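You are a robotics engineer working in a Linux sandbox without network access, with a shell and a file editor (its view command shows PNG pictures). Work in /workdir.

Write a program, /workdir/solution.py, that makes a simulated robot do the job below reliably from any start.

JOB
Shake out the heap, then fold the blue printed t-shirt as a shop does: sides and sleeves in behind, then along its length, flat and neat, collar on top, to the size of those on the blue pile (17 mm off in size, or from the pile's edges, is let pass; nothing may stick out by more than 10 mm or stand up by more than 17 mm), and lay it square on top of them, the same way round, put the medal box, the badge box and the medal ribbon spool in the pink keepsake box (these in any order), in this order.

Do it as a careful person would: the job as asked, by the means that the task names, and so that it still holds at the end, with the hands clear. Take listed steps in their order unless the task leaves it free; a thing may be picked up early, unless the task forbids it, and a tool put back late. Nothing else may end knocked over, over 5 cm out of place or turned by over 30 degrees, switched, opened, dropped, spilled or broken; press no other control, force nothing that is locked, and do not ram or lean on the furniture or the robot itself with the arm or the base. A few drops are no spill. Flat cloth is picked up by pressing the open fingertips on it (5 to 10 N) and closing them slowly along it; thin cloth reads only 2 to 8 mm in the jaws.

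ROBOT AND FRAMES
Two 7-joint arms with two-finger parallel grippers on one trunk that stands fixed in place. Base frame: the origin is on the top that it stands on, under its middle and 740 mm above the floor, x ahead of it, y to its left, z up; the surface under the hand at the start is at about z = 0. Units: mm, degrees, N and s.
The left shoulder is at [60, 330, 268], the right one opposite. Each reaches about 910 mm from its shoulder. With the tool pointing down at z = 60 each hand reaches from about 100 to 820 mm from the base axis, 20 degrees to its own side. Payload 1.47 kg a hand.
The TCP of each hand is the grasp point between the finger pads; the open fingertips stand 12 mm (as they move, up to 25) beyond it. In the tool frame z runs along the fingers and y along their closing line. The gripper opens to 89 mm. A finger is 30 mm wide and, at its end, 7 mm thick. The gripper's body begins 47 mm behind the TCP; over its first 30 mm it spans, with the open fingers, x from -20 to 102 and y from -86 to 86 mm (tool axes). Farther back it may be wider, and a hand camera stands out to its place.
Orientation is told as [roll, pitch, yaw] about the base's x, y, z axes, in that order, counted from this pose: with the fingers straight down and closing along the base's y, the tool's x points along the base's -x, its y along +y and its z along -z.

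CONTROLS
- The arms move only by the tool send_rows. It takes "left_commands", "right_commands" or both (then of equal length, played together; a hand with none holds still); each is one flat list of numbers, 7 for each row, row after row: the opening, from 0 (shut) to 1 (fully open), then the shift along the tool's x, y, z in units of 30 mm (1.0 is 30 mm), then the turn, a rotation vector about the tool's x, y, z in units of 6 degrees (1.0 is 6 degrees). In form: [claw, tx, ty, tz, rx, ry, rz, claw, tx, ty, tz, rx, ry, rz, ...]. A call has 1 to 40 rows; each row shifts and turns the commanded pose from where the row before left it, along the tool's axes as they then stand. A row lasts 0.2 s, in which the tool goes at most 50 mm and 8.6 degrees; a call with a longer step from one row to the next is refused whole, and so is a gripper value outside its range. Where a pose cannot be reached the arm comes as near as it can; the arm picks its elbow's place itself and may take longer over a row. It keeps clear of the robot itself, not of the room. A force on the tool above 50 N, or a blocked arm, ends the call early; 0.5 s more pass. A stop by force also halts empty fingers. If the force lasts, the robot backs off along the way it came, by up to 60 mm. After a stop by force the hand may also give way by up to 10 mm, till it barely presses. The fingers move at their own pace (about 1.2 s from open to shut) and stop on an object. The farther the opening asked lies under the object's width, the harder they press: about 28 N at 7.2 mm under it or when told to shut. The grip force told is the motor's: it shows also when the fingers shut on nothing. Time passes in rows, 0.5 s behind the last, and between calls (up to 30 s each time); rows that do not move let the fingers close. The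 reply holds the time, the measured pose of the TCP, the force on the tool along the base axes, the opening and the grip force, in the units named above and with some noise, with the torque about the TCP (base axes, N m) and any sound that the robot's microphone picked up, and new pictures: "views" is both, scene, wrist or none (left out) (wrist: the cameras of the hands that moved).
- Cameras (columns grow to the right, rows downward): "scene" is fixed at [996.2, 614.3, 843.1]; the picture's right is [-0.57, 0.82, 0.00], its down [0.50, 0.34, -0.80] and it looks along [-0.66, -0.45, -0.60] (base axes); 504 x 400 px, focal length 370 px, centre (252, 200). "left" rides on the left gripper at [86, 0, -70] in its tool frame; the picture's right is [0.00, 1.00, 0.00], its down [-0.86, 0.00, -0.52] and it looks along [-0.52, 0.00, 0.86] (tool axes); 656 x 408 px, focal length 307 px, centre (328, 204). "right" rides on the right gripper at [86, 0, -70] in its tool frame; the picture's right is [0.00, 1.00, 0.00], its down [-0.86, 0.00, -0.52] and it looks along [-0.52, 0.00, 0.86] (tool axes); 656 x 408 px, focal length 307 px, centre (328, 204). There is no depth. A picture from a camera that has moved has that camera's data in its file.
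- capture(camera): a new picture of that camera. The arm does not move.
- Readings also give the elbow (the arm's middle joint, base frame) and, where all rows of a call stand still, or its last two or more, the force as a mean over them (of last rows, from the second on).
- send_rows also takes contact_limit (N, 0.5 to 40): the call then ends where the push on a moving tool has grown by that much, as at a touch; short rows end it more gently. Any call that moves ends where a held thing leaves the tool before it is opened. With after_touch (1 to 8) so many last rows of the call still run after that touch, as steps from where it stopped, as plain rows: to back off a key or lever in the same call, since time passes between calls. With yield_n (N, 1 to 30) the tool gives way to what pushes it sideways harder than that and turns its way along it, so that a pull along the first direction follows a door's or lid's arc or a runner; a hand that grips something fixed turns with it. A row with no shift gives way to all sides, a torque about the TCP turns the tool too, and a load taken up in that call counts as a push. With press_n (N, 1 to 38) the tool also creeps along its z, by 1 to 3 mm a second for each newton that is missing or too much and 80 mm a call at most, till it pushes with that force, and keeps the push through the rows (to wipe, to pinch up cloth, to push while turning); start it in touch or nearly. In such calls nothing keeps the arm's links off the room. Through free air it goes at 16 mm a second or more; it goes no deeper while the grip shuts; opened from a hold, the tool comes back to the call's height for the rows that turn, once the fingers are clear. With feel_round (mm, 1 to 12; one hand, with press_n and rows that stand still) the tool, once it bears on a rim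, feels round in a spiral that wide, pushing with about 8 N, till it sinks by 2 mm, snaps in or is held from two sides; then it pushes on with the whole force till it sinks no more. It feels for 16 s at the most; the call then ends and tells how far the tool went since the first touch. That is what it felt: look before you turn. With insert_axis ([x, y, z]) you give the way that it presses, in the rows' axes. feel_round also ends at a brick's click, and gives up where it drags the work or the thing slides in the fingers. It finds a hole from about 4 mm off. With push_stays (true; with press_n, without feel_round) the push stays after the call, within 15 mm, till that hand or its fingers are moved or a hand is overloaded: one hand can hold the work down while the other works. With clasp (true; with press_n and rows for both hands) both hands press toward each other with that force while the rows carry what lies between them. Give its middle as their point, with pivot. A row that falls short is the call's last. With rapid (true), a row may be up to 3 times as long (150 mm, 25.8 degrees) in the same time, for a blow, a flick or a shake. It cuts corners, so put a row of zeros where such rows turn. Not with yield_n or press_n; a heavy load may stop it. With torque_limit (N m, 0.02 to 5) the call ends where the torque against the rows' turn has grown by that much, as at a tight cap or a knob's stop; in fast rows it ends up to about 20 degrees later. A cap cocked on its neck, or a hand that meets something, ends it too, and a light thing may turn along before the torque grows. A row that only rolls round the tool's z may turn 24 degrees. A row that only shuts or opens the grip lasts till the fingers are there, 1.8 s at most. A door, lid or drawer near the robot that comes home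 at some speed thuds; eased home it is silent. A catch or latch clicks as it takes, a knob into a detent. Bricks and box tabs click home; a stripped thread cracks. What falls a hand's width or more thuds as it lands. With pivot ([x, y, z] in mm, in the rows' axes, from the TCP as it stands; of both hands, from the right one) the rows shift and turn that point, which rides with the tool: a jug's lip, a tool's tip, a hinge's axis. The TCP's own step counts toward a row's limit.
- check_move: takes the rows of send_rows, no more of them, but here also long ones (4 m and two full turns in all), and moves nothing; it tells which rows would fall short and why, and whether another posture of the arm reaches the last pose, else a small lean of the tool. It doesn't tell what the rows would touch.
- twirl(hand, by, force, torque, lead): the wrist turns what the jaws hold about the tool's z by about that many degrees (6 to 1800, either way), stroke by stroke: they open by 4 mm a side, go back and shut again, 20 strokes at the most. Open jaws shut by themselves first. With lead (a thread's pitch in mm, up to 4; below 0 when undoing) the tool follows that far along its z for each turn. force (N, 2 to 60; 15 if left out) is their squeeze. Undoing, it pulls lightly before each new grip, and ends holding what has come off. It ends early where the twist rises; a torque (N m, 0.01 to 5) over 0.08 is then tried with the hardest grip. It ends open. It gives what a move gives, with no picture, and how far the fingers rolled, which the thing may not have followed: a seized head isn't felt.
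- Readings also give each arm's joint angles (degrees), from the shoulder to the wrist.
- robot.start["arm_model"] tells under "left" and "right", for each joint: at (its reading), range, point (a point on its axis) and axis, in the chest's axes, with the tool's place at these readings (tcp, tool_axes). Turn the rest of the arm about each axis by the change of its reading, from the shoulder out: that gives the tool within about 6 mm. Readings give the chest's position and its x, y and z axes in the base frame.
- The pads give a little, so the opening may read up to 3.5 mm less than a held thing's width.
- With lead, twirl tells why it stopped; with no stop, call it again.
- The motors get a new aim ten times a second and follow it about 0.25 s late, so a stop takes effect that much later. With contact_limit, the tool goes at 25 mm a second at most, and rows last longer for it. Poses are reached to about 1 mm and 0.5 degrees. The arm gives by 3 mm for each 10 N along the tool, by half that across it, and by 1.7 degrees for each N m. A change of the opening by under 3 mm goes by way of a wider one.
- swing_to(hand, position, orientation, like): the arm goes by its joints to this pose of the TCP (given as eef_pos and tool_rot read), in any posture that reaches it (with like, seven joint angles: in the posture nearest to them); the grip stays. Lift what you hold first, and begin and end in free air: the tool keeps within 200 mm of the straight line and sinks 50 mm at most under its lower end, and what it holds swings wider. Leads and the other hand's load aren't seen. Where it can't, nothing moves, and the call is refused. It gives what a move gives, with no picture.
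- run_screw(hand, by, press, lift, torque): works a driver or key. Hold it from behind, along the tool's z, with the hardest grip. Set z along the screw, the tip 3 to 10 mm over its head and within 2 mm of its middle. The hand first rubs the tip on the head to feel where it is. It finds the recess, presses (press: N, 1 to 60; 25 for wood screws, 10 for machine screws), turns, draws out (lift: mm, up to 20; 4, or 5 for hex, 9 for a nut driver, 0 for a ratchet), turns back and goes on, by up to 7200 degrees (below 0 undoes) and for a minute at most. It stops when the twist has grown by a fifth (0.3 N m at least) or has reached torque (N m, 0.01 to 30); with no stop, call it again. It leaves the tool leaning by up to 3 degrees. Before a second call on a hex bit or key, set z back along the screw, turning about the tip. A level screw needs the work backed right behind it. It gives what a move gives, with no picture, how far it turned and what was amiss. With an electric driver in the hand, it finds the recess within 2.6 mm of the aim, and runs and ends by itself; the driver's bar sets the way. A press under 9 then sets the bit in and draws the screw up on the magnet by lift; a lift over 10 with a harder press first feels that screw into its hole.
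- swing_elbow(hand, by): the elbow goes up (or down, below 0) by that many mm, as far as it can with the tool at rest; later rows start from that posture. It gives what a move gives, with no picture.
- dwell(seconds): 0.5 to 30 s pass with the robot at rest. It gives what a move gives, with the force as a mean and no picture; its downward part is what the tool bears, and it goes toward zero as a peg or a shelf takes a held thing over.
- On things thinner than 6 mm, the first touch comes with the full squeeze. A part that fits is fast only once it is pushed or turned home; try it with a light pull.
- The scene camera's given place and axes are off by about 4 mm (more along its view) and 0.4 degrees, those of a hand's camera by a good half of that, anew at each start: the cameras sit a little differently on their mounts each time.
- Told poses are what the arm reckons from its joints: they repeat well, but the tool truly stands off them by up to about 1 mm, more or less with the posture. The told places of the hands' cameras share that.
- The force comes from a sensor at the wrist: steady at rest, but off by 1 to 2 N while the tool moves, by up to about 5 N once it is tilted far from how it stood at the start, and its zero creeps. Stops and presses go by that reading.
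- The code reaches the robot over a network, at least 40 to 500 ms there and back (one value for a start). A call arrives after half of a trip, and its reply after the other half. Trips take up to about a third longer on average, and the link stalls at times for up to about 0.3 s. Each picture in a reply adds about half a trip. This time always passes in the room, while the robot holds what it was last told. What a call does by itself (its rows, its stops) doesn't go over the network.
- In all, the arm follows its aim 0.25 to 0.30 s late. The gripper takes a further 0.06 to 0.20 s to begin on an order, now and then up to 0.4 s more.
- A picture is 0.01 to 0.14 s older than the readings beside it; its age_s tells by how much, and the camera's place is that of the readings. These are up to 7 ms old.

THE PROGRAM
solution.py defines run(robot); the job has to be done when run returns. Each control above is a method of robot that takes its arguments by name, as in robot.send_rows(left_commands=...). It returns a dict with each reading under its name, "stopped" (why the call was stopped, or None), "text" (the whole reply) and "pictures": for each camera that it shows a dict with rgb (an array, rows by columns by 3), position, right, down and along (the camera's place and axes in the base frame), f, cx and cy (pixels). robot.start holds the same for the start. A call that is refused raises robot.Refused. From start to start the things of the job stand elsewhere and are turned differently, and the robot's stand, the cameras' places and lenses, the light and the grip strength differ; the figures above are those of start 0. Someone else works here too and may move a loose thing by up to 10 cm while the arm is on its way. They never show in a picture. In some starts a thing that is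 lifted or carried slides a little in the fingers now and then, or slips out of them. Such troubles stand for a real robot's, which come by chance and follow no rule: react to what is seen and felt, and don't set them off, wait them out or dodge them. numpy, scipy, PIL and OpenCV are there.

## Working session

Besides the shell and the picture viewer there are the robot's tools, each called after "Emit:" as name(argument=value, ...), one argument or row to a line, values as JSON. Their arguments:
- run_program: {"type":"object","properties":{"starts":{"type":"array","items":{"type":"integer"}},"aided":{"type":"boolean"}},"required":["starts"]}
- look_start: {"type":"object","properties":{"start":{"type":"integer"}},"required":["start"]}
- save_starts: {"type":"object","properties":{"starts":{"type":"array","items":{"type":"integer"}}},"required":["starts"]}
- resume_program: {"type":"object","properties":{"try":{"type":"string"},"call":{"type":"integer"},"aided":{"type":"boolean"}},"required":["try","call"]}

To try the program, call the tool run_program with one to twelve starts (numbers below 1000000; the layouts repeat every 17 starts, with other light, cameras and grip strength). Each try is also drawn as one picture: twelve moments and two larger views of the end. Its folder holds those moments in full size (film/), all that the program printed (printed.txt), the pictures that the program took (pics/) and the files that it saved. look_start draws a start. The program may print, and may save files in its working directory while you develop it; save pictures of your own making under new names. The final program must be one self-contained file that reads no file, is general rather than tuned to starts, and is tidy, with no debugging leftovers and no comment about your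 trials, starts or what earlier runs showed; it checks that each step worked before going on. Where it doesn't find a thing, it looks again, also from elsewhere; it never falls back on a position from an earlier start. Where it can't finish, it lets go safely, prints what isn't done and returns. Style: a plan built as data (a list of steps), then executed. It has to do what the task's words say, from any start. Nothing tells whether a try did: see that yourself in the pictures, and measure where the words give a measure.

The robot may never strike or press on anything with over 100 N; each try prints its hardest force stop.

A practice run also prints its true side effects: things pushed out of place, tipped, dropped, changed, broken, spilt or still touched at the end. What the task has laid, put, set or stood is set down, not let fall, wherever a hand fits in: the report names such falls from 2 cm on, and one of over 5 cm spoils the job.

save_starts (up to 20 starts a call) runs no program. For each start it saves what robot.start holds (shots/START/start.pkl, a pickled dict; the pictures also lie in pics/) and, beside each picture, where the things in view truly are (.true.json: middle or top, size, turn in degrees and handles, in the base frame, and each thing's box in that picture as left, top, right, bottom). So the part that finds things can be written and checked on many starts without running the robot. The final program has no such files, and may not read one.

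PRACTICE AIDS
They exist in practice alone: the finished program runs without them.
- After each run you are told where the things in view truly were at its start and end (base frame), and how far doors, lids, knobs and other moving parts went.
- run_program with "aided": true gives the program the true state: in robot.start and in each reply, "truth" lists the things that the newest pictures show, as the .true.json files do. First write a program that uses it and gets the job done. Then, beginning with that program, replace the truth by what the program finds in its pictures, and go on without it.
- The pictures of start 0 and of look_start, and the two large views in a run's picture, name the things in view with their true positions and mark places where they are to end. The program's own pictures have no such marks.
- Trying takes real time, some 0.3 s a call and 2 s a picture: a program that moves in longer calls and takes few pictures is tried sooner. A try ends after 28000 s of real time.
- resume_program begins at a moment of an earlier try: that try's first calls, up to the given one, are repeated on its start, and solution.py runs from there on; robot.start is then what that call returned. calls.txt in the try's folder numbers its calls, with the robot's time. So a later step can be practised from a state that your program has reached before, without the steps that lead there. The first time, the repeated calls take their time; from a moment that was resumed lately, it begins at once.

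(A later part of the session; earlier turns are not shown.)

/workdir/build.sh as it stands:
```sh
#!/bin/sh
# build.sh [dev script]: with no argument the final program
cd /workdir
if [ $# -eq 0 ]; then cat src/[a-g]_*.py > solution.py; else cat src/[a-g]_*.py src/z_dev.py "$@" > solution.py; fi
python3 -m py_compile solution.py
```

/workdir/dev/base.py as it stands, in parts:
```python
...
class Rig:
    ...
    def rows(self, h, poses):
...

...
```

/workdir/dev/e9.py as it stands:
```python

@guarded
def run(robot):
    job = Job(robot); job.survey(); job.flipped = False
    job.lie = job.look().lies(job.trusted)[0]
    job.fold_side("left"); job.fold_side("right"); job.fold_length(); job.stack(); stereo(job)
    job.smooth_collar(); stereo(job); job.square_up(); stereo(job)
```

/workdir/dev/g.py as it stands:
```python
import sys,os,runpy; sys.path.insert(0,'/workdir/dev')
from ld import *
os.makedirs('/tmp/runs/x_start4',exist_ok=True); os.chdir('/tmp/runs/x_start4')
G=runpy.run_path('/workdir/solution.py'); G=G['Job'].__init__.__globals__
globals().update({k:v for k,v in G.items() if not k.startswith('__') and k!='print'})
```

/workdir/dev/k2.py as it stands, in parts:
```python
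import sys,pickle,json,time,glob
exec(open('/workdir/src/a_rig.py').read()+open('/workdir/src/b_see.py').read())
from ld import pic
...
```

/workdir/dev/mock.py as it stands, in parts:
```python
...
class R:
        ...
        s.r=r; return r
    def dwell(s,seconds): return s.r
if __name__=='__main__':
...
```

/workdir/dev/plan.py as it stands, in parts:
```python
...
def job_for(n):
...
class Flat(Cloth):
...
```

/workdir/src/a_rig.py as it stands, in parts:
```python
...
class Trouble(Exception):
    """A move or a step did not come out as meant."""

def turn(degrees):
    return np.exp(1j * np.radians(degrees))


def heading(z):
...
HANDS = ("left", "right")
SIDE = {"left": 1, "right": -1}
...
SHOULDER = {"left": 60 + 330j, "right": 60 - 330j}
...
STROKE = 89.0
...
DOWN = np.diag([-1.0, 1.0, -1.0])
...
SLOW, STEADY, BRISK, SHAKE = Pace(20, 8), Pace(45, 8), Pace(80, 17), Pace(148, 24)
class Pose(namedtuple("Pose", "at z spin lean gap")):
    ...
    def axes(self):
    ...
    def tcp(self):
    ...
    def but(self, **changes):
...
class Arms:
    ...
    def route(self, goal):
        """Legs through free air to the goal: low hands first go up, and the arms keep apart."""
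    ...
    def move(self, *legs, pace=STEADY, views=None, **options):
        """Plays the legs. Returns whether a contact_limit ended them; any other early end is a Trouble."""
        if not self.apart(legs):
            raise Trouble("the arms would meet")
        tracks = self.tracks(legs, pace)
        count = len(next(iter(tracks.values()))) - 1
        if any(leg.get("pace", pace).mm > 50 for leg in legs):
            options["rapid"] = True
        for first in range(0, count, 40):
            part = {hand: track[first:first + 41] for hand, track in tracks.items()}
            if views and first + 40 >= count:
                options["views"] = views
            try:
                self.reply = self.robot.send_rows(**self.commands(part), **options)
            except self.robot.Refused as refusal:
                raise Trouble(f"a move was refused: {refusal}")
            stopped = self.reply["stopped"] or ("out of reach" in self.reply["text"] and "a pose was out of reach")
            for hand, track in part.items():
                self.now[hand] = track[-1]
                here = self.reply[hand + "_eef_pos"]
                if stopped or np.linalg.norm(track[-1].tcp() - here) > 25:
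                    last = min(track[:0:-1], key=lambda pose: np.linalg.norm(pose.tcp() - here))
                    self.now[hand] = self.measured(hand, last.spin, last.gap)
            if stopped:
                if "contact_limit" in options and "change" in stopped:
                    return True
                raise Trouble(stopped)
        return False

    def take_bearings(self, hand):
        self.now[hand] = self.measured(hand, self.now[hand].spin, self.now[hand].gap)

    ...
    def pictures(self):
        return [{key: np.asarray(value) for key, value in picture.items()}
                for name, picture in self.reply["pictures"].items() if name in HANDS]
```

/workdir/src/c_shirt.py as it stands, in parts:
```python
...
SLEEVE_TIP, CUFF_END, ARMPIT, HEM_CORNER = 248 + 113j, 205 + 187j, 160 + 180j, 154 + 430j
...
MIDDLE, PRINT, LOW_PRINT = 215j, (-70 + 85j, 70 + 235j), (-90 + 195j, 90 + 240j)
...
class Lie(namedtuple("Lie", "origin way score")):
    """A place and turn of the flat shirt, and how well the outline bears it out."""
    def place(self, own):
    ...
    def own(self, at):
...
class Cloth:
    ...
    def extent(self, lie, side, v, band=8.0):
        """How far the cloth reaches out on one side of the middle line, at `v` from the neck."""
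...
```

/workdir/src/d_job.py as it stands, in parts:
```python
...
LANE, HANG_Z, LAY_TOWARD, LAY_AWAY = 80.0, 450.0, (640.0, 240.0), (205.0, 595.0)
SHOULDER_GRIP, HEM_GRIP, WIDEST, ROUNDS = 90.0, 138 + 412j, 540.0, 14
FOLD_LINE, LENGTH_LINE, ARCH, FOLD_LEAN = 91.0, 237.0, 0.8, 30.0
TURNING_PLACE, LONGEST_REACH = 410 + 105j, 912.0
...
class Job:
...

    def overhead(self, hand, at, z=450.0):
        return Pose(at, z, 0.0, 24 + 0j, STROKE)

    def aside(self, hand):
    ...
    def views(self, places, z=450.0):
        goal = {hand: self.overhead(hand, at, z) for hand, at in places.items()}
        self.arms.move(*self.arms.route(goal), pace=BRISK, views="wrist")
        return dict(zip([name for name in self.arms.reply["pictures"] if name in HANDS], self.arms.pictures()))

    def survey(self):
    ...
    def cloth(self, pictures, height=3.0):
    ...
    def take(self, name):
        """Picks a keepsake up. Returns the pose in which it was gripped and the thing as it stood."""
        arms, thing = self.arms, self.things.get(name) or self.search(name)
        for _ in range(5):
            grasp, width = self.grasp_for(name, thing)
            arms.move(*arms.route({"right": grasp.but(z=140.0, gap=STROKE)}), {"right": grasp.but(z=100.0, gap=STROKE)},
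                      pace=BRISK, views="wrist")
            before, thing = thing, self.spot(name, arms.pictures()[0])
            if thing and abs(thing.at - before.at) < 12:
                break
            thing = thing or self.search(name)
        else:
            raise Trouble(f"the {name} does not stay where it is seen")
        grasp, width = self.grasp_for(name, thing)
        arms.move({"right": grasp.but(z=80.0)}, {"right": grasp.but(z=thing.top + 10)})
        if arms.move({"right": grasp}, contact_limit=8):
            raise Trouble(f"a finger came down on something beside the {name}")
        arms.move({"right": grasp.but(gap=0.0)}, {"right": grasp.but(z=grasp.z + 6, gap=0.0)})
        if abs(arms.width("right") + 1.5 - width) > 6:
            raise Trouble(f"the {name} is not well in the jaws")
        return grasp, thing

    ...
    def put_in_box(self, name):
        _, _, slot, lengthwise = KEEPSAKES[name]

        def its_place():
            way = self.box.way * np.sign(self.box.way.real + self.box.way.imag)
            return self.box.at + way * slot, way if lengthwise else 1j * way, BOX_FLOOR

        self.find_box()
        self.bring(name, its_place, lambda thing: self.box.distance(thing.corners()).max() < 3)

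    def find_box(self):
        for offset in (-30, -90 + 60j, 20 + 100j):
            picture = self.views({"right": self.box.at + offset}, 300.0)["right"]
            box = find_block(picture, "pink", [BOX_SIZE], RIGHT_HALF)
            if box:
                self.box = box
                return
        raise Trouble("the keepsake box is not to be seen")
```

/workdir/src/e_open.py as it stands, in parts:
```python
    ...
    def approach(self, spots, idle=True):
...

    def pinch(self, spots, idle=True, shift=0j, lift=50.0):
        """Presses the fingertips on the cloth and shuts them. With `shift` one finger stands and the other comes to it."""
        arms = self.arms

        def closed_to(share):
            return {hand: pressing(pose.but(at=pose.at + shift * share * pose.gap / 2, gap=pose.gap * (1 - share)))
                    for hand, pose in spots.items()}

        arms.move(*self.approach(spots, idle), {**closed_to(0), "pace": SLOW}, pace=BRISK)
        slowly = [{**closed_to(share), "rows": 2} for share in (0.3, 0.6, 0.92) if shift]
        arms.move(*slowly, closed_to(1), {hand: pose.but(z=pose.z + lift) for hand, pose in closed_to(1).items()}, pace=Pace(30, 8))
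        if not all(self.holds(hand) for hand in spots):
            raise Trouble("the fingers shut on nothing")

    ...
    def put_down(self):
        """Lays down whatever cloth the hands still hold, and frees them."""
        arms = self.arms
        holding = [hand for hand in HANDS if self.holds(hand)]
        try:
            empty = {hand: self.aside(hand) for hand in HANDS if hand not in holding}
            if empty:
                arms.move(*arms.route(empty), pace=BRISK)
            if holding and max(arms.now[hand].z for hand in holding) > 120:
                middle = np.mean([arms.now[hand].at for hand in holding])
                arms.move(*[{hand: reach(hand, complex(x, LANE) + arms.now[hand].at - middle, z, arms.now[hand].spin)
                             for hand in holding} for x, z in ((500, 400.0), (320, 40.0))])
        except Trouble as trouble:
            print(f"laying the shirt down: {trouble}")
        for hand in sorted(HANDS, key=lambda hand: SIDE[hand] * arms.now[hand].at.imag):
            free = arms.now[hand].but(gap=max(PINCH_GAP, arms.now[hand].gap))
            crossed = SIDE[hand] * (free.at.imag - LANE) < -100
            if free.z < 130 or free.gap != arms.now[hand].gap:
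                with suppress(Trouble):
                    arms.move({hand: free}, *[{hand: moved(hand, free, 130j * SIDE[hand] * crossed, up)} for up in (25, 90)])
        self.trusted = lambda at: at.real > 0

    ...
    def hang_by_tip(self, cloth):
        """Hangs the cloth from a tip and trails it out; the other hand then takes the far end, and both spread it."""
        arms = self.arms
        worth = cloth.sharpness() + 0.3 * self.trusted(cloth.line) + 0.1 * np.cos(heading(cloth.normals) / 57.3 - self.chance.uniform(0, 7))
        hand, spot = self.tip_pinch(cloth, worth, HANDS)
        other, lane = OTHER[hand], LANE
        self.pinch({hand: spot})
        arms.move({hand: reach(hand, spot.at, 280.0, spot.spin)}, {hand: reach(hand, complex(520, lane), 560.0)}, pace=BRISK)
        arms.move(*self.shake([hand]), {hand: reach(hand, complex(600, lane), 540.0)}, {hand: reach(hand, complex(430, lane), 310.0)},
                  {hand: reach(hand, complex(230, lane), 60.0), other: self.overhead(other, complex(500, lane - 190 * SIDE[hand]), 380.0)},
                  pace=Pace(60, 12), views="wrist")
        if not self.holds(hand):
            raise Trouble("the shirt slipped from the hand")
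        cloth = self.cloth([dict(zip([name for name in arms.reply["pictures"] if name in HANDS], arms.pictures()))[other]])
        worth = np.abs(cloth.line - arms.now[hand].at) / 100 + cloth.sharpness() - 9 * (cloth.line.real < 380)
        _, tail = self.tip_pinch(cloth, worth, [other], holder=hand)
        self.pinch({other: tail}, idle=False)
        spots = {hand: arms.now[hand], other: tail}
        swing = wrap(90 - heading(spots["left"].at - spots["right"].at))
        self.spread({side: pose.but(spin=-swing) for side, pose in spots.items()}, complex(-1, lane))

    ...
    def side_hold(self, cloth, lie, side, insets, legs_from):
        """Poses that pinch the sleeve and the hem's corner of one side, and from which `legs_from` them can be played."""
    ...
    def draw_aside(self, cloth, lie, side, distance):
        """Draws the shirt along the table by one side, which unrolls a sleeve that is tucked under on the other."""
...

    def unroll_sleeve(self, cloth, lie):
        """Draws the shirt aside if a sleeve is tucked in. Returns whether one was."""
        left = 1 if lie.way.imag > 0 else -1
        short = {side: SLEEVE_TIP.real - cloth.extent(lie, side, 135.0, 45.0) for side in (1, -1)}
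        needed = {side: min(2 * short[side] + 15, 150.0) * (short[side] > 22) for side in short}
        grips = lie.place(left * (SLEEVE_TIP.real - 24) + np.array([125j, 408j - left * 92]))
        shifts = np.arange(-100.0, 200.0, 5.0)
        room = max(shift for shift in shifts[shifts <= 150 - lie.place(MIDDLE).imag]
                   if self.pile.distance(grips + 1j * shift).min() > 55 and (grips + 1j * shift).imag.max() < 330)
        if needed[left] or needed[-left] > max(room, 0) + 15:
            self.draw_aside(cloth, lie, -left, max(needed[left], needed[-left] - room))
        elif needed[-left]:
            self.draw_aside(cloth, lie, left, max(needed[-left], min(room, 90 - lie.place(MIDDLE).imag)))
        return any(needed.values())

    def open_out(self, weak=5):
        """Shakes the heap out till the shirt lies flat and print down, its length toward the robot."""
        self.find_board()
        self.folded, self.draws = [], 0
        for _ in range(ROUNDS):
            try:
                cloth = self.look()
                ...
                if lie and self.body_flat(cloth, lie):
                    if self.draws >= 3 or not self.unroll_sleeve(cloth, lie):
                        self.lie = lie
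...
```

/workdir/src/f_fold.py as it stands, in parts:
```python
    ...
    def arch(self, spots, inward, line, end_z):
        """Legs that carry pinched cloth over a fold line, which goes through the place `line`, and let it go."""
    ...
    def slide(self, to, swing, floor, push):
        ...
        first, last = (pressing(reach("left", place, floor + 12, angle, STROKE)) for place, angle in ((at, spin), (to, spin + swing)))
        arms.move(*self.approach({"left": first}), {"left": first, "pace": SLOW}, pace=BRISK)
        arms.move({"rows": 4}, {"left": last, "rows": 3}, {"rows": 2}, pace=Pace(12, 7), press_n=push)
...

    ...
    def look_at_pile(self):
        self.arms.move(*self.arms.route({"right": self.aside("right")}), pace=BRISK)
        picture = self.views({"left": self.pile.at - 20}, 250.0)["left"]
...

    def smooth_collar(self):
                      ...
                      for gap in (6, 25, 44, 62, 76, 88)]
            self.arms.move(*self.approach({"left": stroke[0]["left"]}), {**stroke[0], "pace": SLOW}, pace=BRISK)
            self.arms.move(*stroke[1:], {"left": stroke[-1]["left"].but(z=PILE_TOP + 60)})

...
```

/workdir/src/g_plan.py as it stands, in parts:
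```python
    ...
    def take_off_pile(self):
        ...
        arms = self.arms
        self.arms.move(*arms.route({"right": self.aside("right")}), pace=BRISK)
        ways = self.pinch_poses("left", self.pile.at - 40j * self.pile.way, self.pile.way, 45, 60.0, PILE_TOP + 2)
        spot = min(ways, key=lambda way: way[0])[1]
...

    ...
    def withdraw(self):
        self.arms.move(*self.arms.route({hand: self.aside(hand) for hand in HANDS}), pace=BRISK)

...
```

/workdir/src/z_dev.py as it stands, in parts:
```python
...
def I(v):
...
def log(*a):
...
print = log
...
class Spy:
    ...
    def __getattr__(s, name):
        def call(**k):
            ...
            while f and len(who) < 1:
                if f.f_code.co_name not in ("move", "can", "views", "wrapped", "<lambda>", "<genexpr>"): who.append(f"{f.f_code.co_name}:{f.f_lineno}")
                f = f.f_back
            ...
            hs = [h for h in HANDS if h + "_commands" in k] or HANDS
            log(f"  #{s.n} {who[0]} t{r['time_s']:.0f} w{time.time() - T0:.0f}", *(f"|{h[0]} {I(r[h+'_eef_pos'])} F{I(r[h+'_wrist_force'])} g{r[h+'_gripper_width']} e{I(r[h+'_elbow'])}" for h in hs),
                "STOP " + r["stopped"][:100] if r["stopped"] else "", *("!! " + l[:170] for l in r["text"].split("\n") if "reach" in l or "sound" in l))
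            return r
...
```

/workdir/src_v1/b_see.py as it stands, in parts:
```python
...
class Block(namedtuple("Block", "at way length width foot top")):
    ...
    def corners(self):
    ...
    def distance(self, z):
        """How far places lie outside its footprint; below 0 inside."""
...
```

```bash
cd /workdir && python3 - <<'E'
import re
s=open('src/e_open.py').read()
old=s[s.index("    def unroll_sleeve"):s.index("    def open_out")]
new='''    def room_to_left(self, lie):
        """How much farther to the left the flat shirt could lie, and the hands still take its left side."""
        grips = lie.place(np.sign(lie.way.imag) * np.array([SLEEVE_TIP.real - 24, HEM_GRIP.real]) + np.array([125j, 408j]))
        return max((shift for shift in np.arange(-100.0, 200.0, 5.0)
                    if self.pile.distance(grips + 1j * shift).min() > 50 and grips.imag.max() + shift < 318), default=-100.0)

    def unroll_sleeve(self, cloth, lie):
        """Draws the shirt aside if a sleeve is tucked in or has no room. Returns whether it did."""
        left, room = np.sign(lie.way.imag), self.room_to_left(lie)
        short = {side: SLEEVE_TIP.real - cloth.extent(lie, side, 135.0, 45.0) for side in (1, -1)}
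        needed = {side: min(2 * short[side] + 15, 150.0) * (short[side] > 22) for side in short}
        if needed[left] or needed[-left] > max(room, 0) + 15 or room < -15:
            self.draw_aside(cloth, lie, -left, max(needed[left], needed[-left] - room, 15 - room))
        elif needed[-left]:
            self.draw_aside(cloth, lie, left, max(needed[-left], min(room, 70 - lie.place(MIDDLE).imag)))
        else:
            return False
        return True

'''
s=s.replace(old,new).replace("self.draws >= 3","self.draws >= 4")
open('src/e_open.py','w').write(s)
E
./build.sh dev/e9.py; cat dev/plan.py | head -40; cd dev; cat > t5.py <<'E'
from plan import *
for n in range(17):
    job=job_for(n); out=f'{n} board {job.board.corners().imag.max():.0f} box {job.box.corners().imag.max():.0f}'
    for name,x,w in (('near',193,-1j),('far',655,1j),('far',620,1j)):
        lane=job.room_to_left(Lie(complex(x,0),w,900)); out+=f' |{name} lane {lane:.0f} '
        for hand in HANDS:
          for d in (0,15):
            lie=Lie(complex(x,lane+d),w,900)
            side=SIDE[hand]*np.sign(lie.way.imag); inward,line=-side*lie.way,lie.place(side*FOLD_LINE)
            try:
                s=job.side_hold(Flat(lie),lie,side,(18.,8.),lambda spots: job.arch(spots,inward,line,14.)); o=sorted([lie.own(p.at) for p in s.values()],key=lambda z:z.imag)
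                out+=f"{abs(o[0].real):.0f}{'*' if abs(o[1].real)<140 or o[1].imag<390 else ' '}"
            except Trouble as t: out+='--- '
    print(out)
E
python3 t5.py
```

```text
"""planning check on ideal flat shirts"""
from g import *
from mock import R
import json
def job_for(n):
    job=Job(R(n,[])); T={}
    for c in ('scene','left','right'):
        for t in json.load(open(f'/workdir/shots/{n}/pics/000_{c}.true.json'))['things']: T[t['name']+(str(int(t['centre'][2]>28)) if t['name'].startswith('folded') else '')]=t
    def B(k,l,w,top,d=90):
        t=T.get(k)
        return Block(complex(*t['centre'][:2]),turn([v for kk,v in t.items() if 'turn' in kk or 'yaw' in kk][0]+d),l,w,0,top) if t else Block(535-365j,1+0j,l,w,0,top)
    job.pile=B('folded blue t-shirt1',229,189,50,-90); job.box=B('pink keepsake box',170,130,45); job.board=B('keepsake board',140,130,8)
    for h in HANDS: job.arms.now[h]=job.overhead(h,complex(410,LANE+150*SIDE[h]))
    return job
class Flat(Cloth):
    def __init__(s,lie): s.line=lie.place(RIM)
if __name__=='__main__':
  for n in map(int,sys.argv[1:]):
    job=job_for(n); out=f'{n} pile {I(job.pile.at)}'
    for name,lie in (('near',Lie(193+90j,-1j,900)),('far',Lie(655+60j,1j,900))):
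        for hand in HANDS:
            side=SIDE[hand]*np.sign(lie.way.imag); inward,line=-side*lie.way,lie.place(side*FOLD_LINE)
            f=lambda spots: job.arch(spots,inward,line,14.)
            try:
                s=job.side_hold(Flat(lie),lie,side,(18.,8.),f); near=min(s,key=lambda h:s[h].at.real)
                out+=f" | {name}-{hand[0]} {near[0]}{abs(s[near].lean):.0f} {I([lie.own(p.at) for p in s.values()])} c{min(clearance(l) for l in [s]+f(s)):.0f}"
            except Trouble as t: out+=f' | {name}-{hand[0]} FAIL'
    print(out)
0 board -90 box -166 |near lane 90 228 228 228 228  |far lane 90 228 228 225 225  |far lane 90 --- --- 228 228 
1 board -101 box -300 |near lane 90 228 228 228 228  |far lane 40 228 213 228 228  |far lane 45 228 213 225 219 
2 board -58 box -224 |near lane 90 228 228 228 228  |far lane 75 228 216 228 228  |far lane 70 228 --- 228 228 
3 board -85 box -302 |near lane 90 228 228 228 228  |far lane 85 228 213 228 228  |far lane 85 --- --- 228 228 
4 board -98 box -299 |near lane 90 228 228 228 228  |far lane 45 228 216 225 225  |far lane 45 228 213 228 228 
5 board -106 box -269 |near lane 90 228 228 228 228  |far lane 90 228 228 228 228  |far lane 90 --- --- 228 198 
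6 board -68 box -300 |near lane 90 228 228*228 228  |far lane 25 225 213 228 228  |far lane 30 225 213 225 225 
7 board -89 box -310 |near lane 90 228 228 228 228  |far lane 65 228 216 228 228  |far lane 50 228 216 228 228 
8 board -50 box -272 |near lane 90 228 228 228 228  |far lane 90 228 228 225 228  |far lane 90 --- --- 228 228 
9 board -30 box -243 |near lane 90 228 228 228 228  |far lane 50 225 219 228 228  |far lane 70 225 --- 228 228 
10 board -72 box -300 |near lane 90 228 228*228 228  |far lane 25 225 213 228 228  |far lane 30 225 213 216 228 
11 board -93 box -307 |near lane 55 228 228 228 225  |far lane 25 225 213 228 228  |far lane 25 228 213 228 228 
12 board -117 box -286 |near lane 90 228 228 228 228  |far lane 90 228 228 213 213  |far lane 90 --- --- 189 204 
13 board -87 box -286 |near lane 90 228 228 228 228  |far lane 65 228 213 228 198  |far lane 75 225 --- 228 225 
14 board -91 box -300 |near lane 90 228 228 228 228  |far lane 90 228 228 228 228  |far lane 90 --- --- 213 216 
15 board -98 box -320 |near lane 90 228 228 228 228  |far lane 90 228 228 228 228  |far lane 90 --- --- 228 228 
16 board -110 box -312 |near lane 90 228 228 228 228  |far lane 40 228 216 228 228  |far lane 20 228 216 228 228 
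```

```bash
cd /workdir && python3 - <<'E'
s=open('src/e_open.py').read()
old=s[s.index("    def room_to_left"):s.index("    def unroll_sleeve")]
new='''    def room_to_left(self, lie):
        """How much farther to the left the flat shirt could lie, and the hands still take its left side."""
        left = np.sign(lie.way.imag)
        grips = lie.place(left * np.array([SLEEVE_TIP.real - 24, HEM_GRIP.real]) + np.array([125j, 408j]))
        shifts = LEFTMOST_LANE[left] - lie.place(MIDDLE).imag - np.arange(0.0, 90.0, 5.0)
        return next((shift for shift in shifts if self.pile.distance(grips + 1j * shift).min() > 50), shifts[-1])

'''
s=s.replace(old,new)
open('src/e_open.py','w').write(s)
s=open('src/d_job.py').read()
s=s.replace("FOLD_LINE, LENGTH_LINE","LEFTMOST_LANE = {-1: 88.0, 1: 55.0}         # with the collar near, and far\nFOLD_LINE, LENGTH_LINE",1)
open('src/d_job.py','w').write(s)
E
./build.sh dev/e9.py; nproc
```

```text
2
```

Emit:
resume_program(
  try="011_start4",
  call=85,
)

```text
start 4: the program ran to its end; ended at 258 s after 9 calls; force stops 0; side effects: none; picture: runs/020_start4/film.png
truly, at the start (base frame, mm): blue printed t-shirt middle [475.0, 102.0, 33.0], its own corners (two of the hem, then the upper outer ends) [[555.0, 110.0, 2.0], [482.0, 93.0, 1.0], [429.0, 202.0, 1.0], [531.0, 32.0, 1.0]], the middle of its top edge [383.0, 126.0, 2.0], 20% lying open; medal box middle [486.0, -226.0, 19.0], turned 164.0 degrees; keepsake box top [536.0, -364.0, 4.0], turned 90.0 degrees; badge box middle [417.0, -206.0, 20.0], turned 164.0 degrees; medal ribbon spool middle [473.0, -141.0, 21.0], turned 164.0 degrees; folded blue t-shirt middle [537.0, 420.0, 39.0], turned 97.0 degrees; folded blue t-shirt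 middle [535.0, 417.0, 18.0], turned 95.0 degrees; shirt board middle [534.0, 418.0, 4.0], turned 96.0 degrees; keepsake board middle [461.0, -183.0, 4.0], turned 164.0 degrees; pink keepsake box middle [536.0, -364.0, 23.0], turned 90.0 degrees
truly, at the end (base frame, mm): blue printed t-shirt middle [397.0, 62.0, 6.0], its own corners (two of the hem, then the upper outer ends) [[604.0, 134.0, 10.0], [624.0, -50.0, 2.0], [287.0, -144.0, 6.0], [305.0, 59.0, 18.0]], the middle of its top edge [216.0, 94.0, 2.0], 71% lying open; medal box middle [312.0, -413.0, 11.0], turned 88.0 degrees; keepsake box top [536.0, -364.0, 4.0], turned 90.0 degrees; badge box middle [393.0, -410.0, 12.0], turned 90.0 degrees; medal ribbon spool middle [350.0, -361.0, 13.0], turned 170.0 degrees; keepsake board middle [461.0, -183.0, 4.0], turned 164.0 degrees; folded blue t-shirt middle [537.0, 420.0, 39.0], turned 97.0 degrees
```

```bash
cd /workdir && cut -c1-260 runs/020_start4/log.txt; ls runs/020_start4/pics | tail
```

```text
Wed Dec 23 18:35:40 2026
  #1 survey:663 t234 w7 |l [460,401,451] F[0,0,0] g88.8 e[-44,376,543] |r [461,-231,453] F[0,0,0] g88.8 e[-31,-345,551] 
  #2 look:700 t237 w12 |l [400,231,472] F[0,0,0] g88.8 e[-68,371,534] |r [401,-70,474] F[0,0,0] g88.8 e[-10,-327,557] 
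LOOK 1 call 2 area 141828
LIE [(942, -90), (517, -82), (428, -100)] [193,93] down beyond 0 neck [[52,4],[-54,11]] hem 428 ext [[190,168],[237,235],[160,149],[156,158],[149,155]]
  #3 look:700 t240 w15 |l [400,230,472] F[0,0,0] g88.8 e[-69,371,533] |r [400,-70,474] F[0,0,0] g88.8 e[-11,-327,557] 
LOOK 2 call 3 area 141696
LIE [(950, -90)] [193,92] down beyond 0 neck [[51,3],[-54,12]] hem 428 ext [[190,167],[235,236],[160,148],[156,157],[150,154]]
  #4 check side_hold:1092 every row is in reach
PINCH fold_side r [321,308] z5 spin -1 lean 12 own [-218,125] l [603,233] z2 spin -1 lean 0 own [-146,408]
  #5 pinch:865 t244 w23 |l [604,232,27] F[1,-1,4] g34.8 e[253,276,488] |r [318,307,29] F[0,0,0] g34.8 e[205,-95,379] 
  #6 pinch:867 t247 w38 |l [602,215,38] F[0,0,0] g4.0 e[248,272,492] |r [317,290,40] F[0,0,0] g3.2 e[212,-111,400] 
  #7 carry_over:1181 t251 w63 |l [602,127,36] F[0,0,0] g3.6 e[254,173,430] |r [302,60,38] F[0,0,0] g3.2 e[217,-285,517] 
  #8 carry_over:1184 t254 w76 |l [601,101,115] F[0,-1,0] g19.6 e[241,176,447] |r [302,34,118] F[0,0,0] g19.6 e[121,-285,556] 
  #9 look:700 t258 w81 |l [440,205,412] F[0,0,0] g75.2 e[11,409,551] |r [377,-47,402] F[0,0,0] g75.2 e[65,-107,465]  !! right hand out of reach, approached as far as the arm can: row 5 (row 5: joint 6, 7 at its end (1 is at the shoulder); short by 12.0 mm and 
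Traceback (most recent call last):
  File "solution.py", line 1465, in run
    fn(SPY)
    ~~^^^^^
  File "solution.py", line 1535, in run
    job.fold_side("left"); job.fold_side("right"); job.fold_length(); job.stack(); stereo(job)
                           ~~~~~~~~~~~~~^^^^^^^^^
  File "solution.py", line 1188, in fold_side
    cloth = self.look()
  File "solution.py", line 700, in look
    pictures = self.views({hand: complex(410, LANE + 150 * SIDE[hand]) for hand in HANDS})
  File "solution.py", line 658, in views
    self.arms.move(*self.arms.route(goal), pace=BRISK, views="wrist")
    ~~~~~~~~~~~~~~^^^^^^^^^^^^^^^^^^^^^^^^^^^^^^^^^^^^^^^^^^^^^^^^^^^
  File "solution.py", line 272, in move
    raise Trouble(stopped)
<run_path>.Trouble: a pose was out of reach

END t 257.6 wall 80
120_right.json
120_right.png
121_left.json
121_left.png
121_right.json
121_right.png
128_left.json
128_left.png
128_right.json
128_right.png
```

View /workdir/runs/020_start4/film.png

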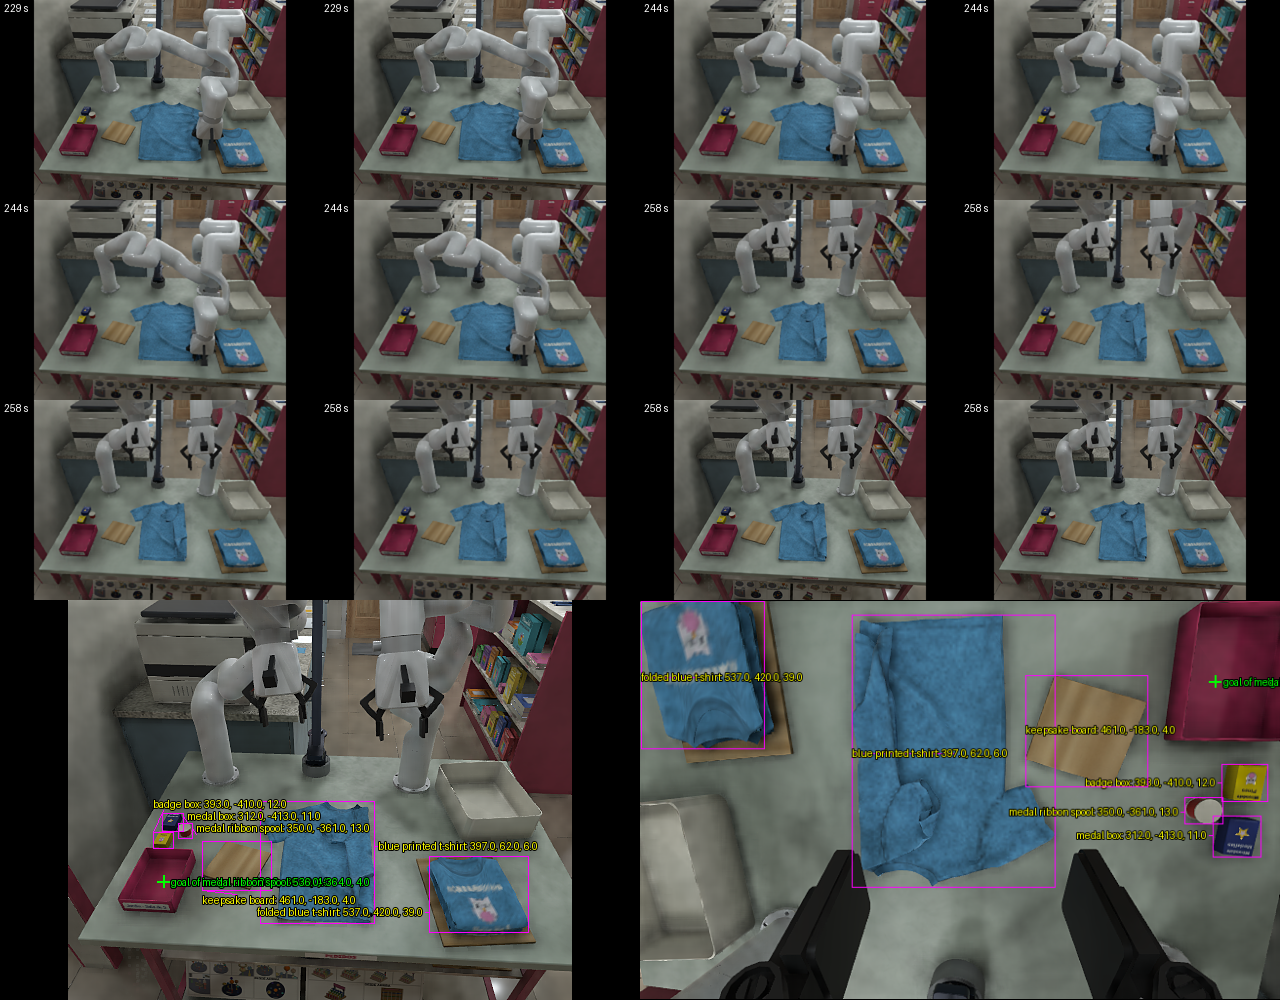

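```bash
cd /workdir && tail -12 runs/020_start4/calls.txt | cut -c1-300; ls runs/020_start4; python3 - <<'E'
import pickle
s=pickle.load(open('/workdir/shots/4/start.pkl','rb'))
for h in ('left','right'):
    print(h,[(j['range']) for j in s['arm_model'][h]['joints']] if 'joints' in s['arm_model'][h] else s['arm_model'][h])
print(s.keys())
E
grep -n "carry_over\|look:\|pinch:" runs/014_start4/log.txt | cut -c1-200 | head -20; cd dev; python3 zoom.py 2 150 680 -200 350 8 2 020_start4/128 014_start4/130
```

```text
83 227.2 s send_rows
84 229.3 s send_rows
85 231.9 s send_rows
86 233.8 s send_rows
87 237.0 s send_rows
88 239.6 s send_rows
89 240.8 s check_move
90 244.5 s send_rows
91 246.9 s send_rows
92 251.1 s send_rows
93 253.6 s send_rows
94 257.6 s send_rows
calls.txt
film
film.png
log.txt
pics
printed.txt
solution.py
top01.png
top02.png
left {'at': [88.27, -34.61, -62.9, 118.95, -30.89, 80.07, -144.01], 'range': [[-175.0, 175.0], [-116.0, 118.0], [-175.0, 175.0], [-3.0, 181.0], [-175.0, 175.0], [-95.0, 178.0], [-175.0, 175.0]], 'point': [[60.0, 330.0, 0.0], [60.0, 330.0, 0.0], [55.0, 496.4, 241.2], [102.3, 478.1, 254.8], [407.8, 305.2, 261.4], [407.8, 305.2, 261.4], [469.4, 260.5, 164.4]], 'axis': [[0.0, 0.0, -1.0], [0.9995, 0.0302, 0.0], [0.0172, -0.5678, -0.823], [0.4332, 0.7461, -0.5057], [-0.7969, 0.5792, 0.1719], [0.588, 0.8089, 0.0001], [-0.0005, 0.0003, 1.0]], 'slides': [False, False, False, False, False, False, False], 'tcp': [469.4, 260.4, 14.6], 'tool_axes': [[-1.0, 0.0003, -0.0005], [0.0003, 1.0, -0.0003], [0.0005, -0.0003, -1.0]]}
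right {'at': [55.23, -19.84, -17.16, 117.27, -5.81, 81.85, -140.06], 'range': [[-175.0, 175.0], [-116.0, 118.0], [-175.0, 175.0], [-3.0, 181.0], [-175.0, 175.0], [-95.0, 178.0], [-175.0, 175.0]], 'point': [[60.0, -330.0, 0.0], [60.0, -330.0, 0.0], [3.3, -411.7, 275.6], [42.9, -381.8, 292.7], [316.6, -163.4, 320.1], [316.6, -163.4, 320.1], [374.9, -114.8, 223.1]], 'axis': [[0.0, 0.0, 1.0], [-0.8215, 0.5702, 0.0], [-0.1935, -0.2788, 0.9406], [-0.6266, 0.7729, 0.1002], [0.7597, 0.6344, -0.1427], [-0.641, 0.7676, 0.0], [-0.0007, -0.0006, -1.0]], 'slides': [False, False, False, False, False, False, False], 'tcp': [374.8, -114.9, 73.3], 'tool_axes': [[-1.0, 0.0013, 0.0007], [0.0013, 1.0, -0.0006], [-0.0007, -0.0006, -1.0]]}
dict_keys(['stopped', 'text', 'time_s', 'left_eef_pos', 'left_tool_rot', 'left_wrist_force', 'left_ft_torque', 'left_gripper_width', 'left_grip_force', 'left_joint angles', 'left_elbow', 'right_eef_pos', 'right_tool_rot', 'right_wrist_force', 'right_ft_torque', 'right_gripper_width', 'right_grip_force', 'right_joint angles', 'right_elbow', 'chest position', 'chest axes', 'pictures', 'arm_model'])
4:  #3 look:671 t238 w15 |l [400,231,472] F[0,0,0] g88.8 e-68 |r [400,-70,473] F[0,0,0] g88.8 e-11 
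7:  #4 look:671 t241 w19 |l [400,230,472] F[0,0,0] g88.8 e-68 |r [400,-70,473] F[0,0,0] g88.8 e-11 
12:  #6 pinch:824 t246 w27 |l [603,233,27] F[0,0,1] g34.8 e253 |r [321,307,30] F[0,0,0] g34.8 e203 
13:  #7 pinch:830 t253 w83 |l [603,215,38] F[0,0,-1] g3.6 e247 |r [320,289,41] F[0,0,0] g4.0 e209 
17:  #11 look:671 t266 w193 |l [400,230,472] F[0,0,0] g88.8 e-27 |r [402,-68,473] F[0,0,0] g88.8 e142 
22:  #13 pinch:824 t271 w208 |l [298,-140,30] F[0,0,0] g35.2 e139 |r [601,-54,28] F[0,0,1] g34.4 e328 
23:  #14 pinch:830 t279 w249 |l [297,-122,42] F[0,0,0] g2.4 e133 |r [600,-36,39] F[0,0,0] g2.4 e329 
27:  #18 look:671 t290 w297 |l [400,230,472] F[0,0,0] g88.8 e-17 |r [403,-70,473] F[0,0,0] g88.4 e-40 
31:  #19 pinch:824 t293 w303 |l [618,142,31] F[-1,-1,4] g34.8 e248 |r [614,10,29] F[0,1,3] g34.8 e319 
32:  #20 pinch:830 t301 w361 |l [600,143,39] F[0,0,0] g2.8 e236 |r [597,10,40] F[0,0,0] g4.0 e311 
36:  #24 look:671 t314 w432 |l [400,230,472] F[0,0,0] g88.8 e49 |r [402,-71,473] F[0,0,0] g88.8 e-1 
39:  #25 pinch:824 t318 w440 |l [418,88,28] F[-1,0,3] g50.0 e131 |r [422,-250,426] F[0,0,0] g88.8 e24 
40:  #26 pinch:830 t320 w456 |l [418,89,57] F[0,0,0] g4.4 e122 
```

View /workdir/dev/v.png

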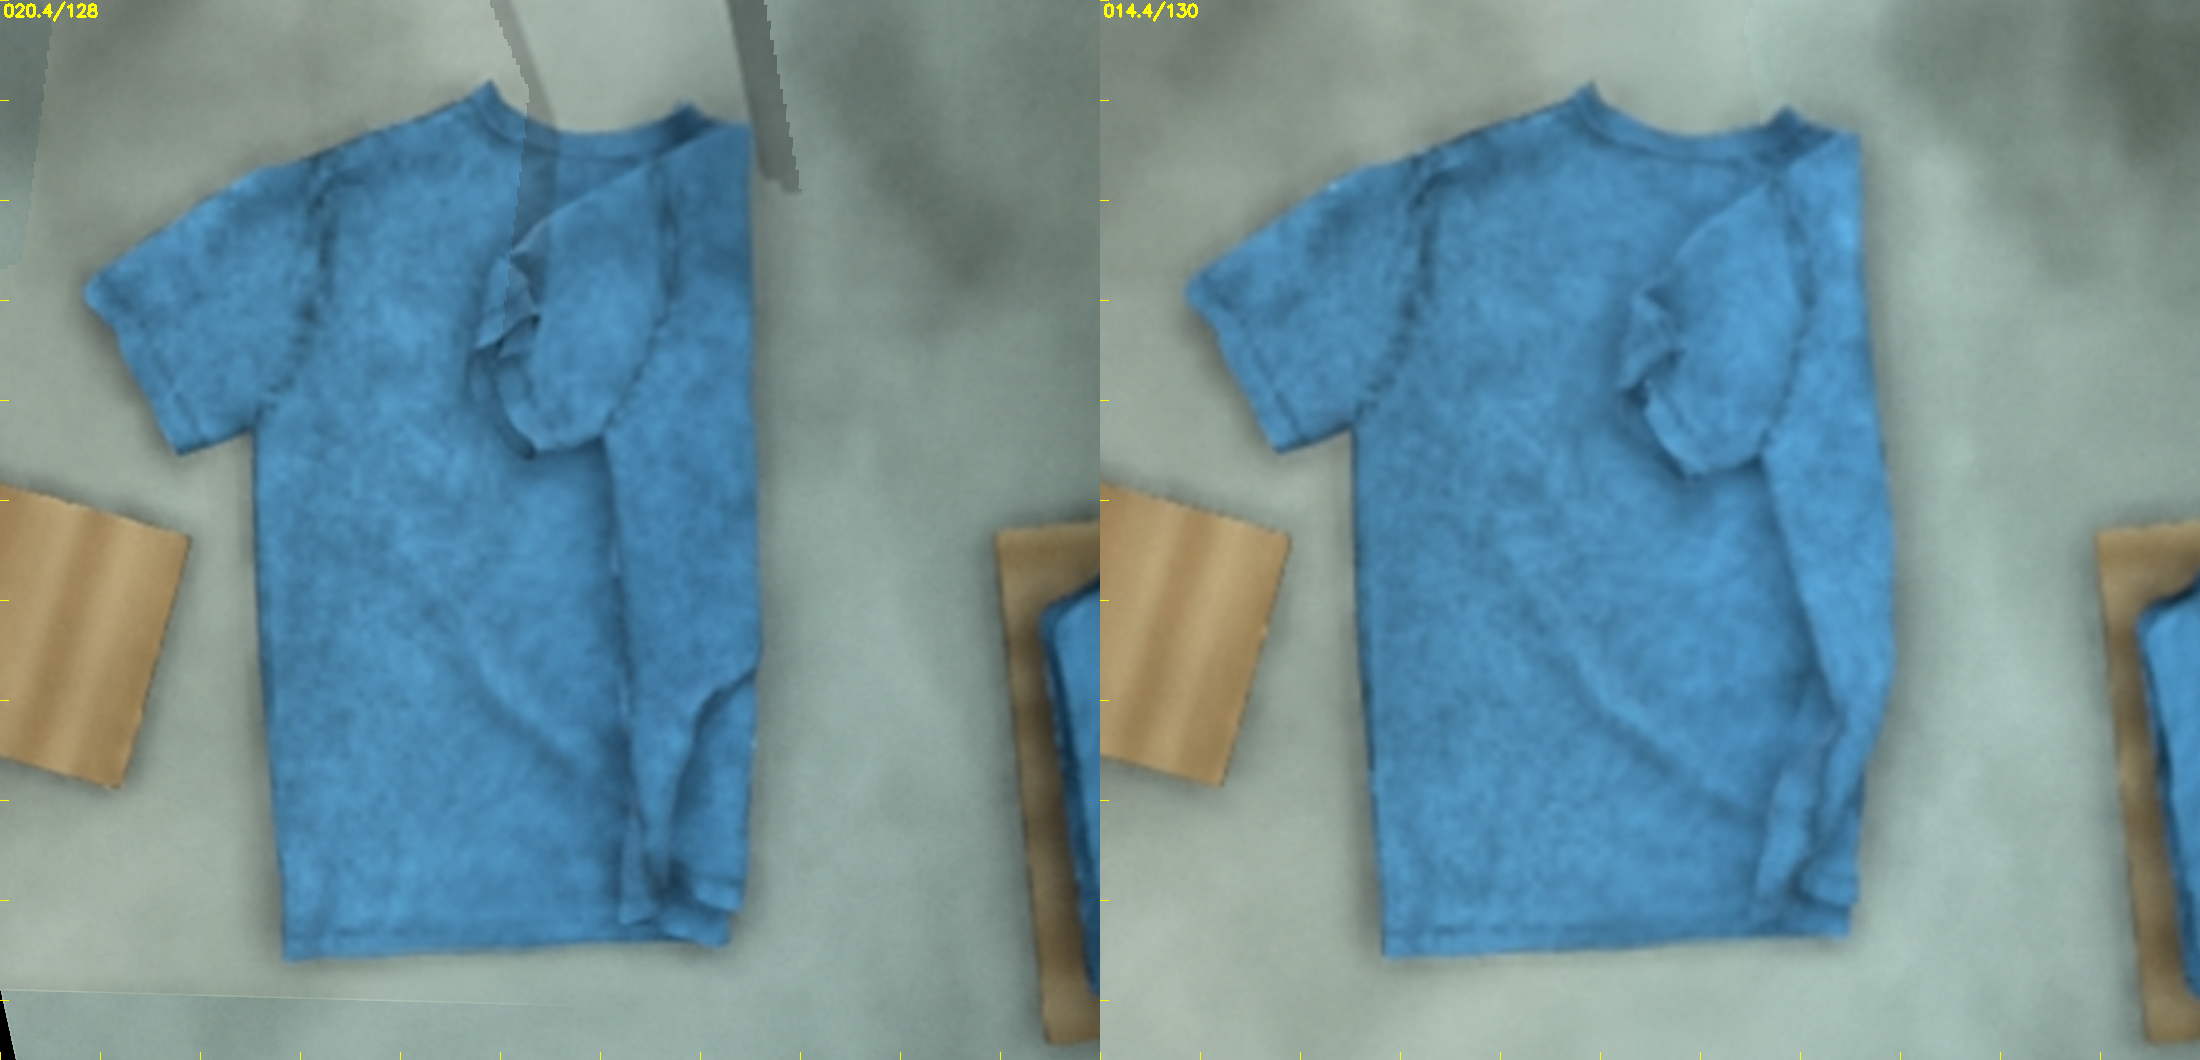

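```bash
cd /workdir && python3 - <<'E'
import re
s=open('src/a_rig.py').read()
s=s.replace('''    def take_bearings(self, hand):''','''    def unwind(self, hand, beyond):
        """Gives a raised, empty arm its plain posture again if its joints have wound up by more than this."""
        pose, joints = self.now[hand], self.reply[hand + "_joint angles"]
        if pose.z > 130 and pose.gap > 0 and max(abs(joints[2]), abs(joints[4])) > beyond:
            bearing = heading(pose.at - SHOULDER[hand])
            plain = [-SIDE[hand] * bearing, -20, 0, 115, 0, 85, SIDE[hand] * (pose.spin - bearing)]
            orientation = Rotation.from_matrix(pose.axes() @ DOWN).as_euler("xyz", degrees=True)
            with suppress(self.robot.Refused):
                self.reply = self.robot.swing_to(hand=hand, position=pose.tcp().tolist(), orientation=orientation.tolist(),
                                                 like=[float(angle) for angle in plain])

    def travel(self, legs_from_here, views=None):
        """Plays legs that begin in free air. If they end early, the arms are unwound and try once more."""
        try:
            self.move(*legs_from_here(), pace=BRISK, views=views)
        except Trouble:
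            for hand in HANDS:
                self.unwind(hand, 30)
            self.move(*legs_from_here(), pace=BRISK, views=views)

    def go_to(self, goal, *further, views=None):
        self.travel(lambda: self.route(goal) + list(further), views)

    def take_bearings(self, hand):''')
s=s.replace('''        return [{key: np.asarray(value) for key, value in picture.items()}
                for name, picture in self.reply["pictures"].items() if name in HANDS]''','''        return {name: {key: np.asarray(value) for key, value in picture.items()} for name, picture in self.reply["pictures"].items()}''')
open('src/a_rig.py','w').write(s)
s=open('src/d_job.py').read()
s=s.replace('''        goal = {hand: self.overhead(hand, at, z) for hand, at in places.items()}
        self.arms.move(*self.arms.route(goal), pace=BRISK, views="wrist")
        return dict(zip([name for name in self.arms.reply["pictures"] if name in HANDS], self.arms.pictures()))
''','''        self.arms.go_to({hand: self.overhead(at, z) for hand, at in places.items()}, views="wrist")
        pictures = self.arms.pictures()
        for hand in places:
            self.arms.unwind(hand, 70)
        return pictures
''')
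s=s.replace("def overhead(self, hand, at, z=450.0):","def overhead(self, at, z):")
s=s.replace('''            arms.move(*arms.route({"right": grasp.but(z=140.0, gap=STROKE)}), {"right": grasp.but(z=100.0, gap=STROKE)},
                      pace=BRISK, views="wrist")''','''            arms.go_to({"right": grasp.but(z=140.0, gap=STROKE)}, {"right": grasp.but(z=100.0, gap=STROKE)}, views="wrist")''')
s=s.replace("arms.pictures()[0]",'arms.pictures()["right"]')
s=s.replace('''                self.box = box
                return
''','''                self.box = box
                return picture
''')
open('src/d_job.py','w').write(s)
s=open('src/e_open.py').read()
s=s.replace('''arms.move(*self.approach(spots, idle), {**closed_to(0), "pace": SLOW}, pace=BRISK)''','self.touch_down(closed_to(0), idle)')
s=s.replace('''    def pinch(self, spots''','''    def touch_down(self, spots, idle=True):
        self.arms.travel(lambda: self.approach(spots, idle) + [{**spots, "pace": SLOW}])

    def pinch(self, spots''')
s=s.replace("arms.move(*arms.route(empty), pace=BRISK)","arms.go_to(empty)")
s=s.replace("self.overhead(other, complex","self.overhead(complex")
s=s.replace('''[dict(zip([name for name in arms.reply["pictures"] if name in HANDS], arms.pictures()))[other]]''','[arms.pictures()[other]]')
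open('src/e_open.py','w').write(s)
s=open('src/f_fold.py').read()
s=s.replace('''arms.move(*self.approach({"left": first}), {"left": first, "pace": SLOW}, pace=BRISK)''','self.touch_down({"left": first})')
s=s.replace('''self.arms.move(*self.arms.route({"right": self.aside("right")}), pace=BRISK)''','self.arms.go_to({"right": self.aside("right")})')
s=s.replace('''self.arms.move(*self.approach({"left": stroke[0]["left"]}), {**stroke[0], "pace": SLOW}, pace=BRISK)''','self.touch_down({"left": stroke[0]["left"]})')
open('src/f_fold.py','w').write(s)
s=open('src/g_plan.py').read()
s=s.replace('''        self.arms.move(*arms.route({"right": self.aside("right")}), pace=BRISK)\n''','')
s=s.replace('''        self.find_box()
        picture = self.arms.pictures()[0]
''','''        picture = self.find_box()
''')
s=s.replace('''self.arms.move(*self.arms.route({hand: self.aside(hand) for hand in HANDS}), pace=BRISK)''','self.arms.go_to({hand: self.aside(hand) for hand in HANDS})')
open('src/g_plan.py','w').write(s)
s=open('src/z_dev.py').read()
s=s.replace('''e{I(r[h+'_elbow'])}''','''j{I(r[h+'_joint angles'])}''').replace('("move", "can", "views",','("move", "can", "views", "travel", "go_to", "touch_down",')
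open('src/z_dev.py','w').write(s)
s=open('dev/mock.py').read()
s=s.replace("    def dwell(","    def swing_to(s,**k): return {**s.r,'pictures':{}}\n    def dwell(")
open('dev/mock.py','w').write(s)
s=open('dev/plan.py').read()
s=s.replace("job.overhead(h,complex(410,LANE+150*SIDE[h]))","job.overhead(complex(410,LANE+150*SIDE[h]),450.)")
open('dev/plan.py','w').write(s)
E
grep -n "pictures()\|route(" src/[a-g]_*.py; cat > dev/m9.sh <<'E'
cd /workdir; python3 dev/mock.py 4 3 runs/014_start4/pics/119 runs/014_start4/pics/122 runs/014_start4/pics/122 runs/014_start4/pics/130 runs/014_start4/pics/138 runs/014_start4/pics/119 runs/014_start4/pics/145 runs/017_start4/pics/158 2>&1 | tail; grep -A25 Traceback /tmp/runs/mock_start4/log.txt; tail -1 /tmp/runs/mock_start4/log.txt
E
./build.sh dev/e9.py && sh dev/m9.sh
```

```text
src/a_rig.py:218:    def route(self, goal):
src/a_rig.py:296:        self.travel(lambda: self.route(goal) + list(further), views)
src/d_job.py:48:        pictures = self.arms.pictures()
src/d_job.py:138:            before, thing = thing, self.spot(name, arms.pictures()["right"])
src/d_job.py:166:        return self.spot(name, arms.pictures()["right"])
src/e_open.py:26:            legs = self.arms.route({**{hand: pose.but(z=pose.z + up) for hand, pose in spots.items()}, **others}) + [near]
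src/e_open.py:160:        cloth = self.cloth([arms.pictures()[other]])
ok, robot time 156.6
END t 156.6 wall 5
```

```bash
cd /workdir && python3 - <<'E'
s=open('src/a_rig.py').read()
s=s.replace('''        except Trouble:
            for hand in HANDS:
                self.unwind(hand, 30)''','''        except OutOfReach:
            for hand in HANDS:
                self.unwind(hand, 30)''')
s=s.replace('''If they end early, the arms''','''If a joint runs out, the arms''')
s=s.replace('''def turn(degrees):''','''class OutOfReach(Trouble):
    """An arm could not follow its rows."""


def turn(degrees):''',1)
s=s.replace('''            stopped = self.reply["stopped"] or ("out of reach" in self.reply["text"] and "a pose was out of reach")
''','''            stopped, short = self.reply["stopped"], "out of reach" in self.reply["text"]
''')
s=s.replace("if stopped or np.linalg.norm","if stopped or short or np.linalg.norm")
s=s.replace('''                raise Trouble(stopped)
''','''                raise Trouble(stopped)
            if short:
                raise OutOfReach("a pose was out of reach")
''')
open('src/a_rig.py','w').write(s)
E
./build.sh dev/e9.py && sh dev/m9.sh
```

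```text
ok, robot time 156.6
END t 156.6 wall 5
```

Emit:
resume_program(
  try="011_start4",
  call=85,
)

```text
start 4: the program ran to its end; ended at 409 s after 67 calls; force stops 0; side effects: none; picture: runs/021_start4/film.png
truly, at the start (base frame, mm): blue printed t-shirt middle [475.0, 102.0, 33.0], its own corners (two of the hem, then the upper outer ends) [[555.0, 110.0, 2.0], [482.0, 93.0, 1.0], [429.0, 202.0, 1.0], [531.0, 32.0, 1.0]], the middle of its top edge [383.0, 126.0, 2.0], 20% lying open; medal box middle [486.0, -226.0, 19.0], turned 164.0 degrees; keepsake box top [536.0, -364.0, 4.0], turned 90.0 degrees; badge box middle [417.0, -206.0, 20.0], turned 164.0 degrees; medal ribbon spool middle [473.0, -141.0, 21.0], turned 164.0 degrees; folded blue t-shirt middle [537.0, 420.0, 39.0], turned 97.0 degrees; folded blue t-shirt middle [535.0, 417.0, 18.0], turned 95.0 degrees; shirt board middle [534.0, 418.0, 4.0], turned 96.0 degrees; keepsake board middle [461.0, -183.0, 4.0], turned 164.0 degrees; pink keepsake box middle [536.0, -364.0, 23.0], turned 90.0 degrees
truly, at the end (base frame, mm): blue printed t-shirt middle [534.0, 411.0, 62.0], its own corners (two of the hem, then the upper outer ends) [[458.0, 365.0, 62.0], [442.0, 474.0, 59.0], [520.0, 368.0, 60.0], [515.0, 441.0, 59.0]], the middle of its top edge [439.0, 397.0, 57.0], 26% lying open; medal box middle [312.0, -413.0, 11.0], turned 88.0 degrees; keepsake box top [536.0, -364.0, 4.0], turned 90.0 degrees; badge box middle [393.0, -410.0, 12.0], turned 90.0 degrees; medal ribbon spool middle [350.0, -361.0, 13.0], turned 170.0 degrees; folded blue t-shirt middle [539.0, 422.0, 39.0], turned 97.0 degrees; folded blue t-shirt middle [536.0, 418.0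, 18.0], turned 95.0 degrees; shirt board middle [534.0, 418.0, 4.0], turned 96.0 degrees; shirt tub middle [190.0, 528.0, 45.0], turned 98.0 degrees; keepsake board middle [461.0, -183.0, 4.0], turned 164.0 degrees; pink keepsake box middle [536.0, -364.0, 23.0], turned 90.0 degrees
```

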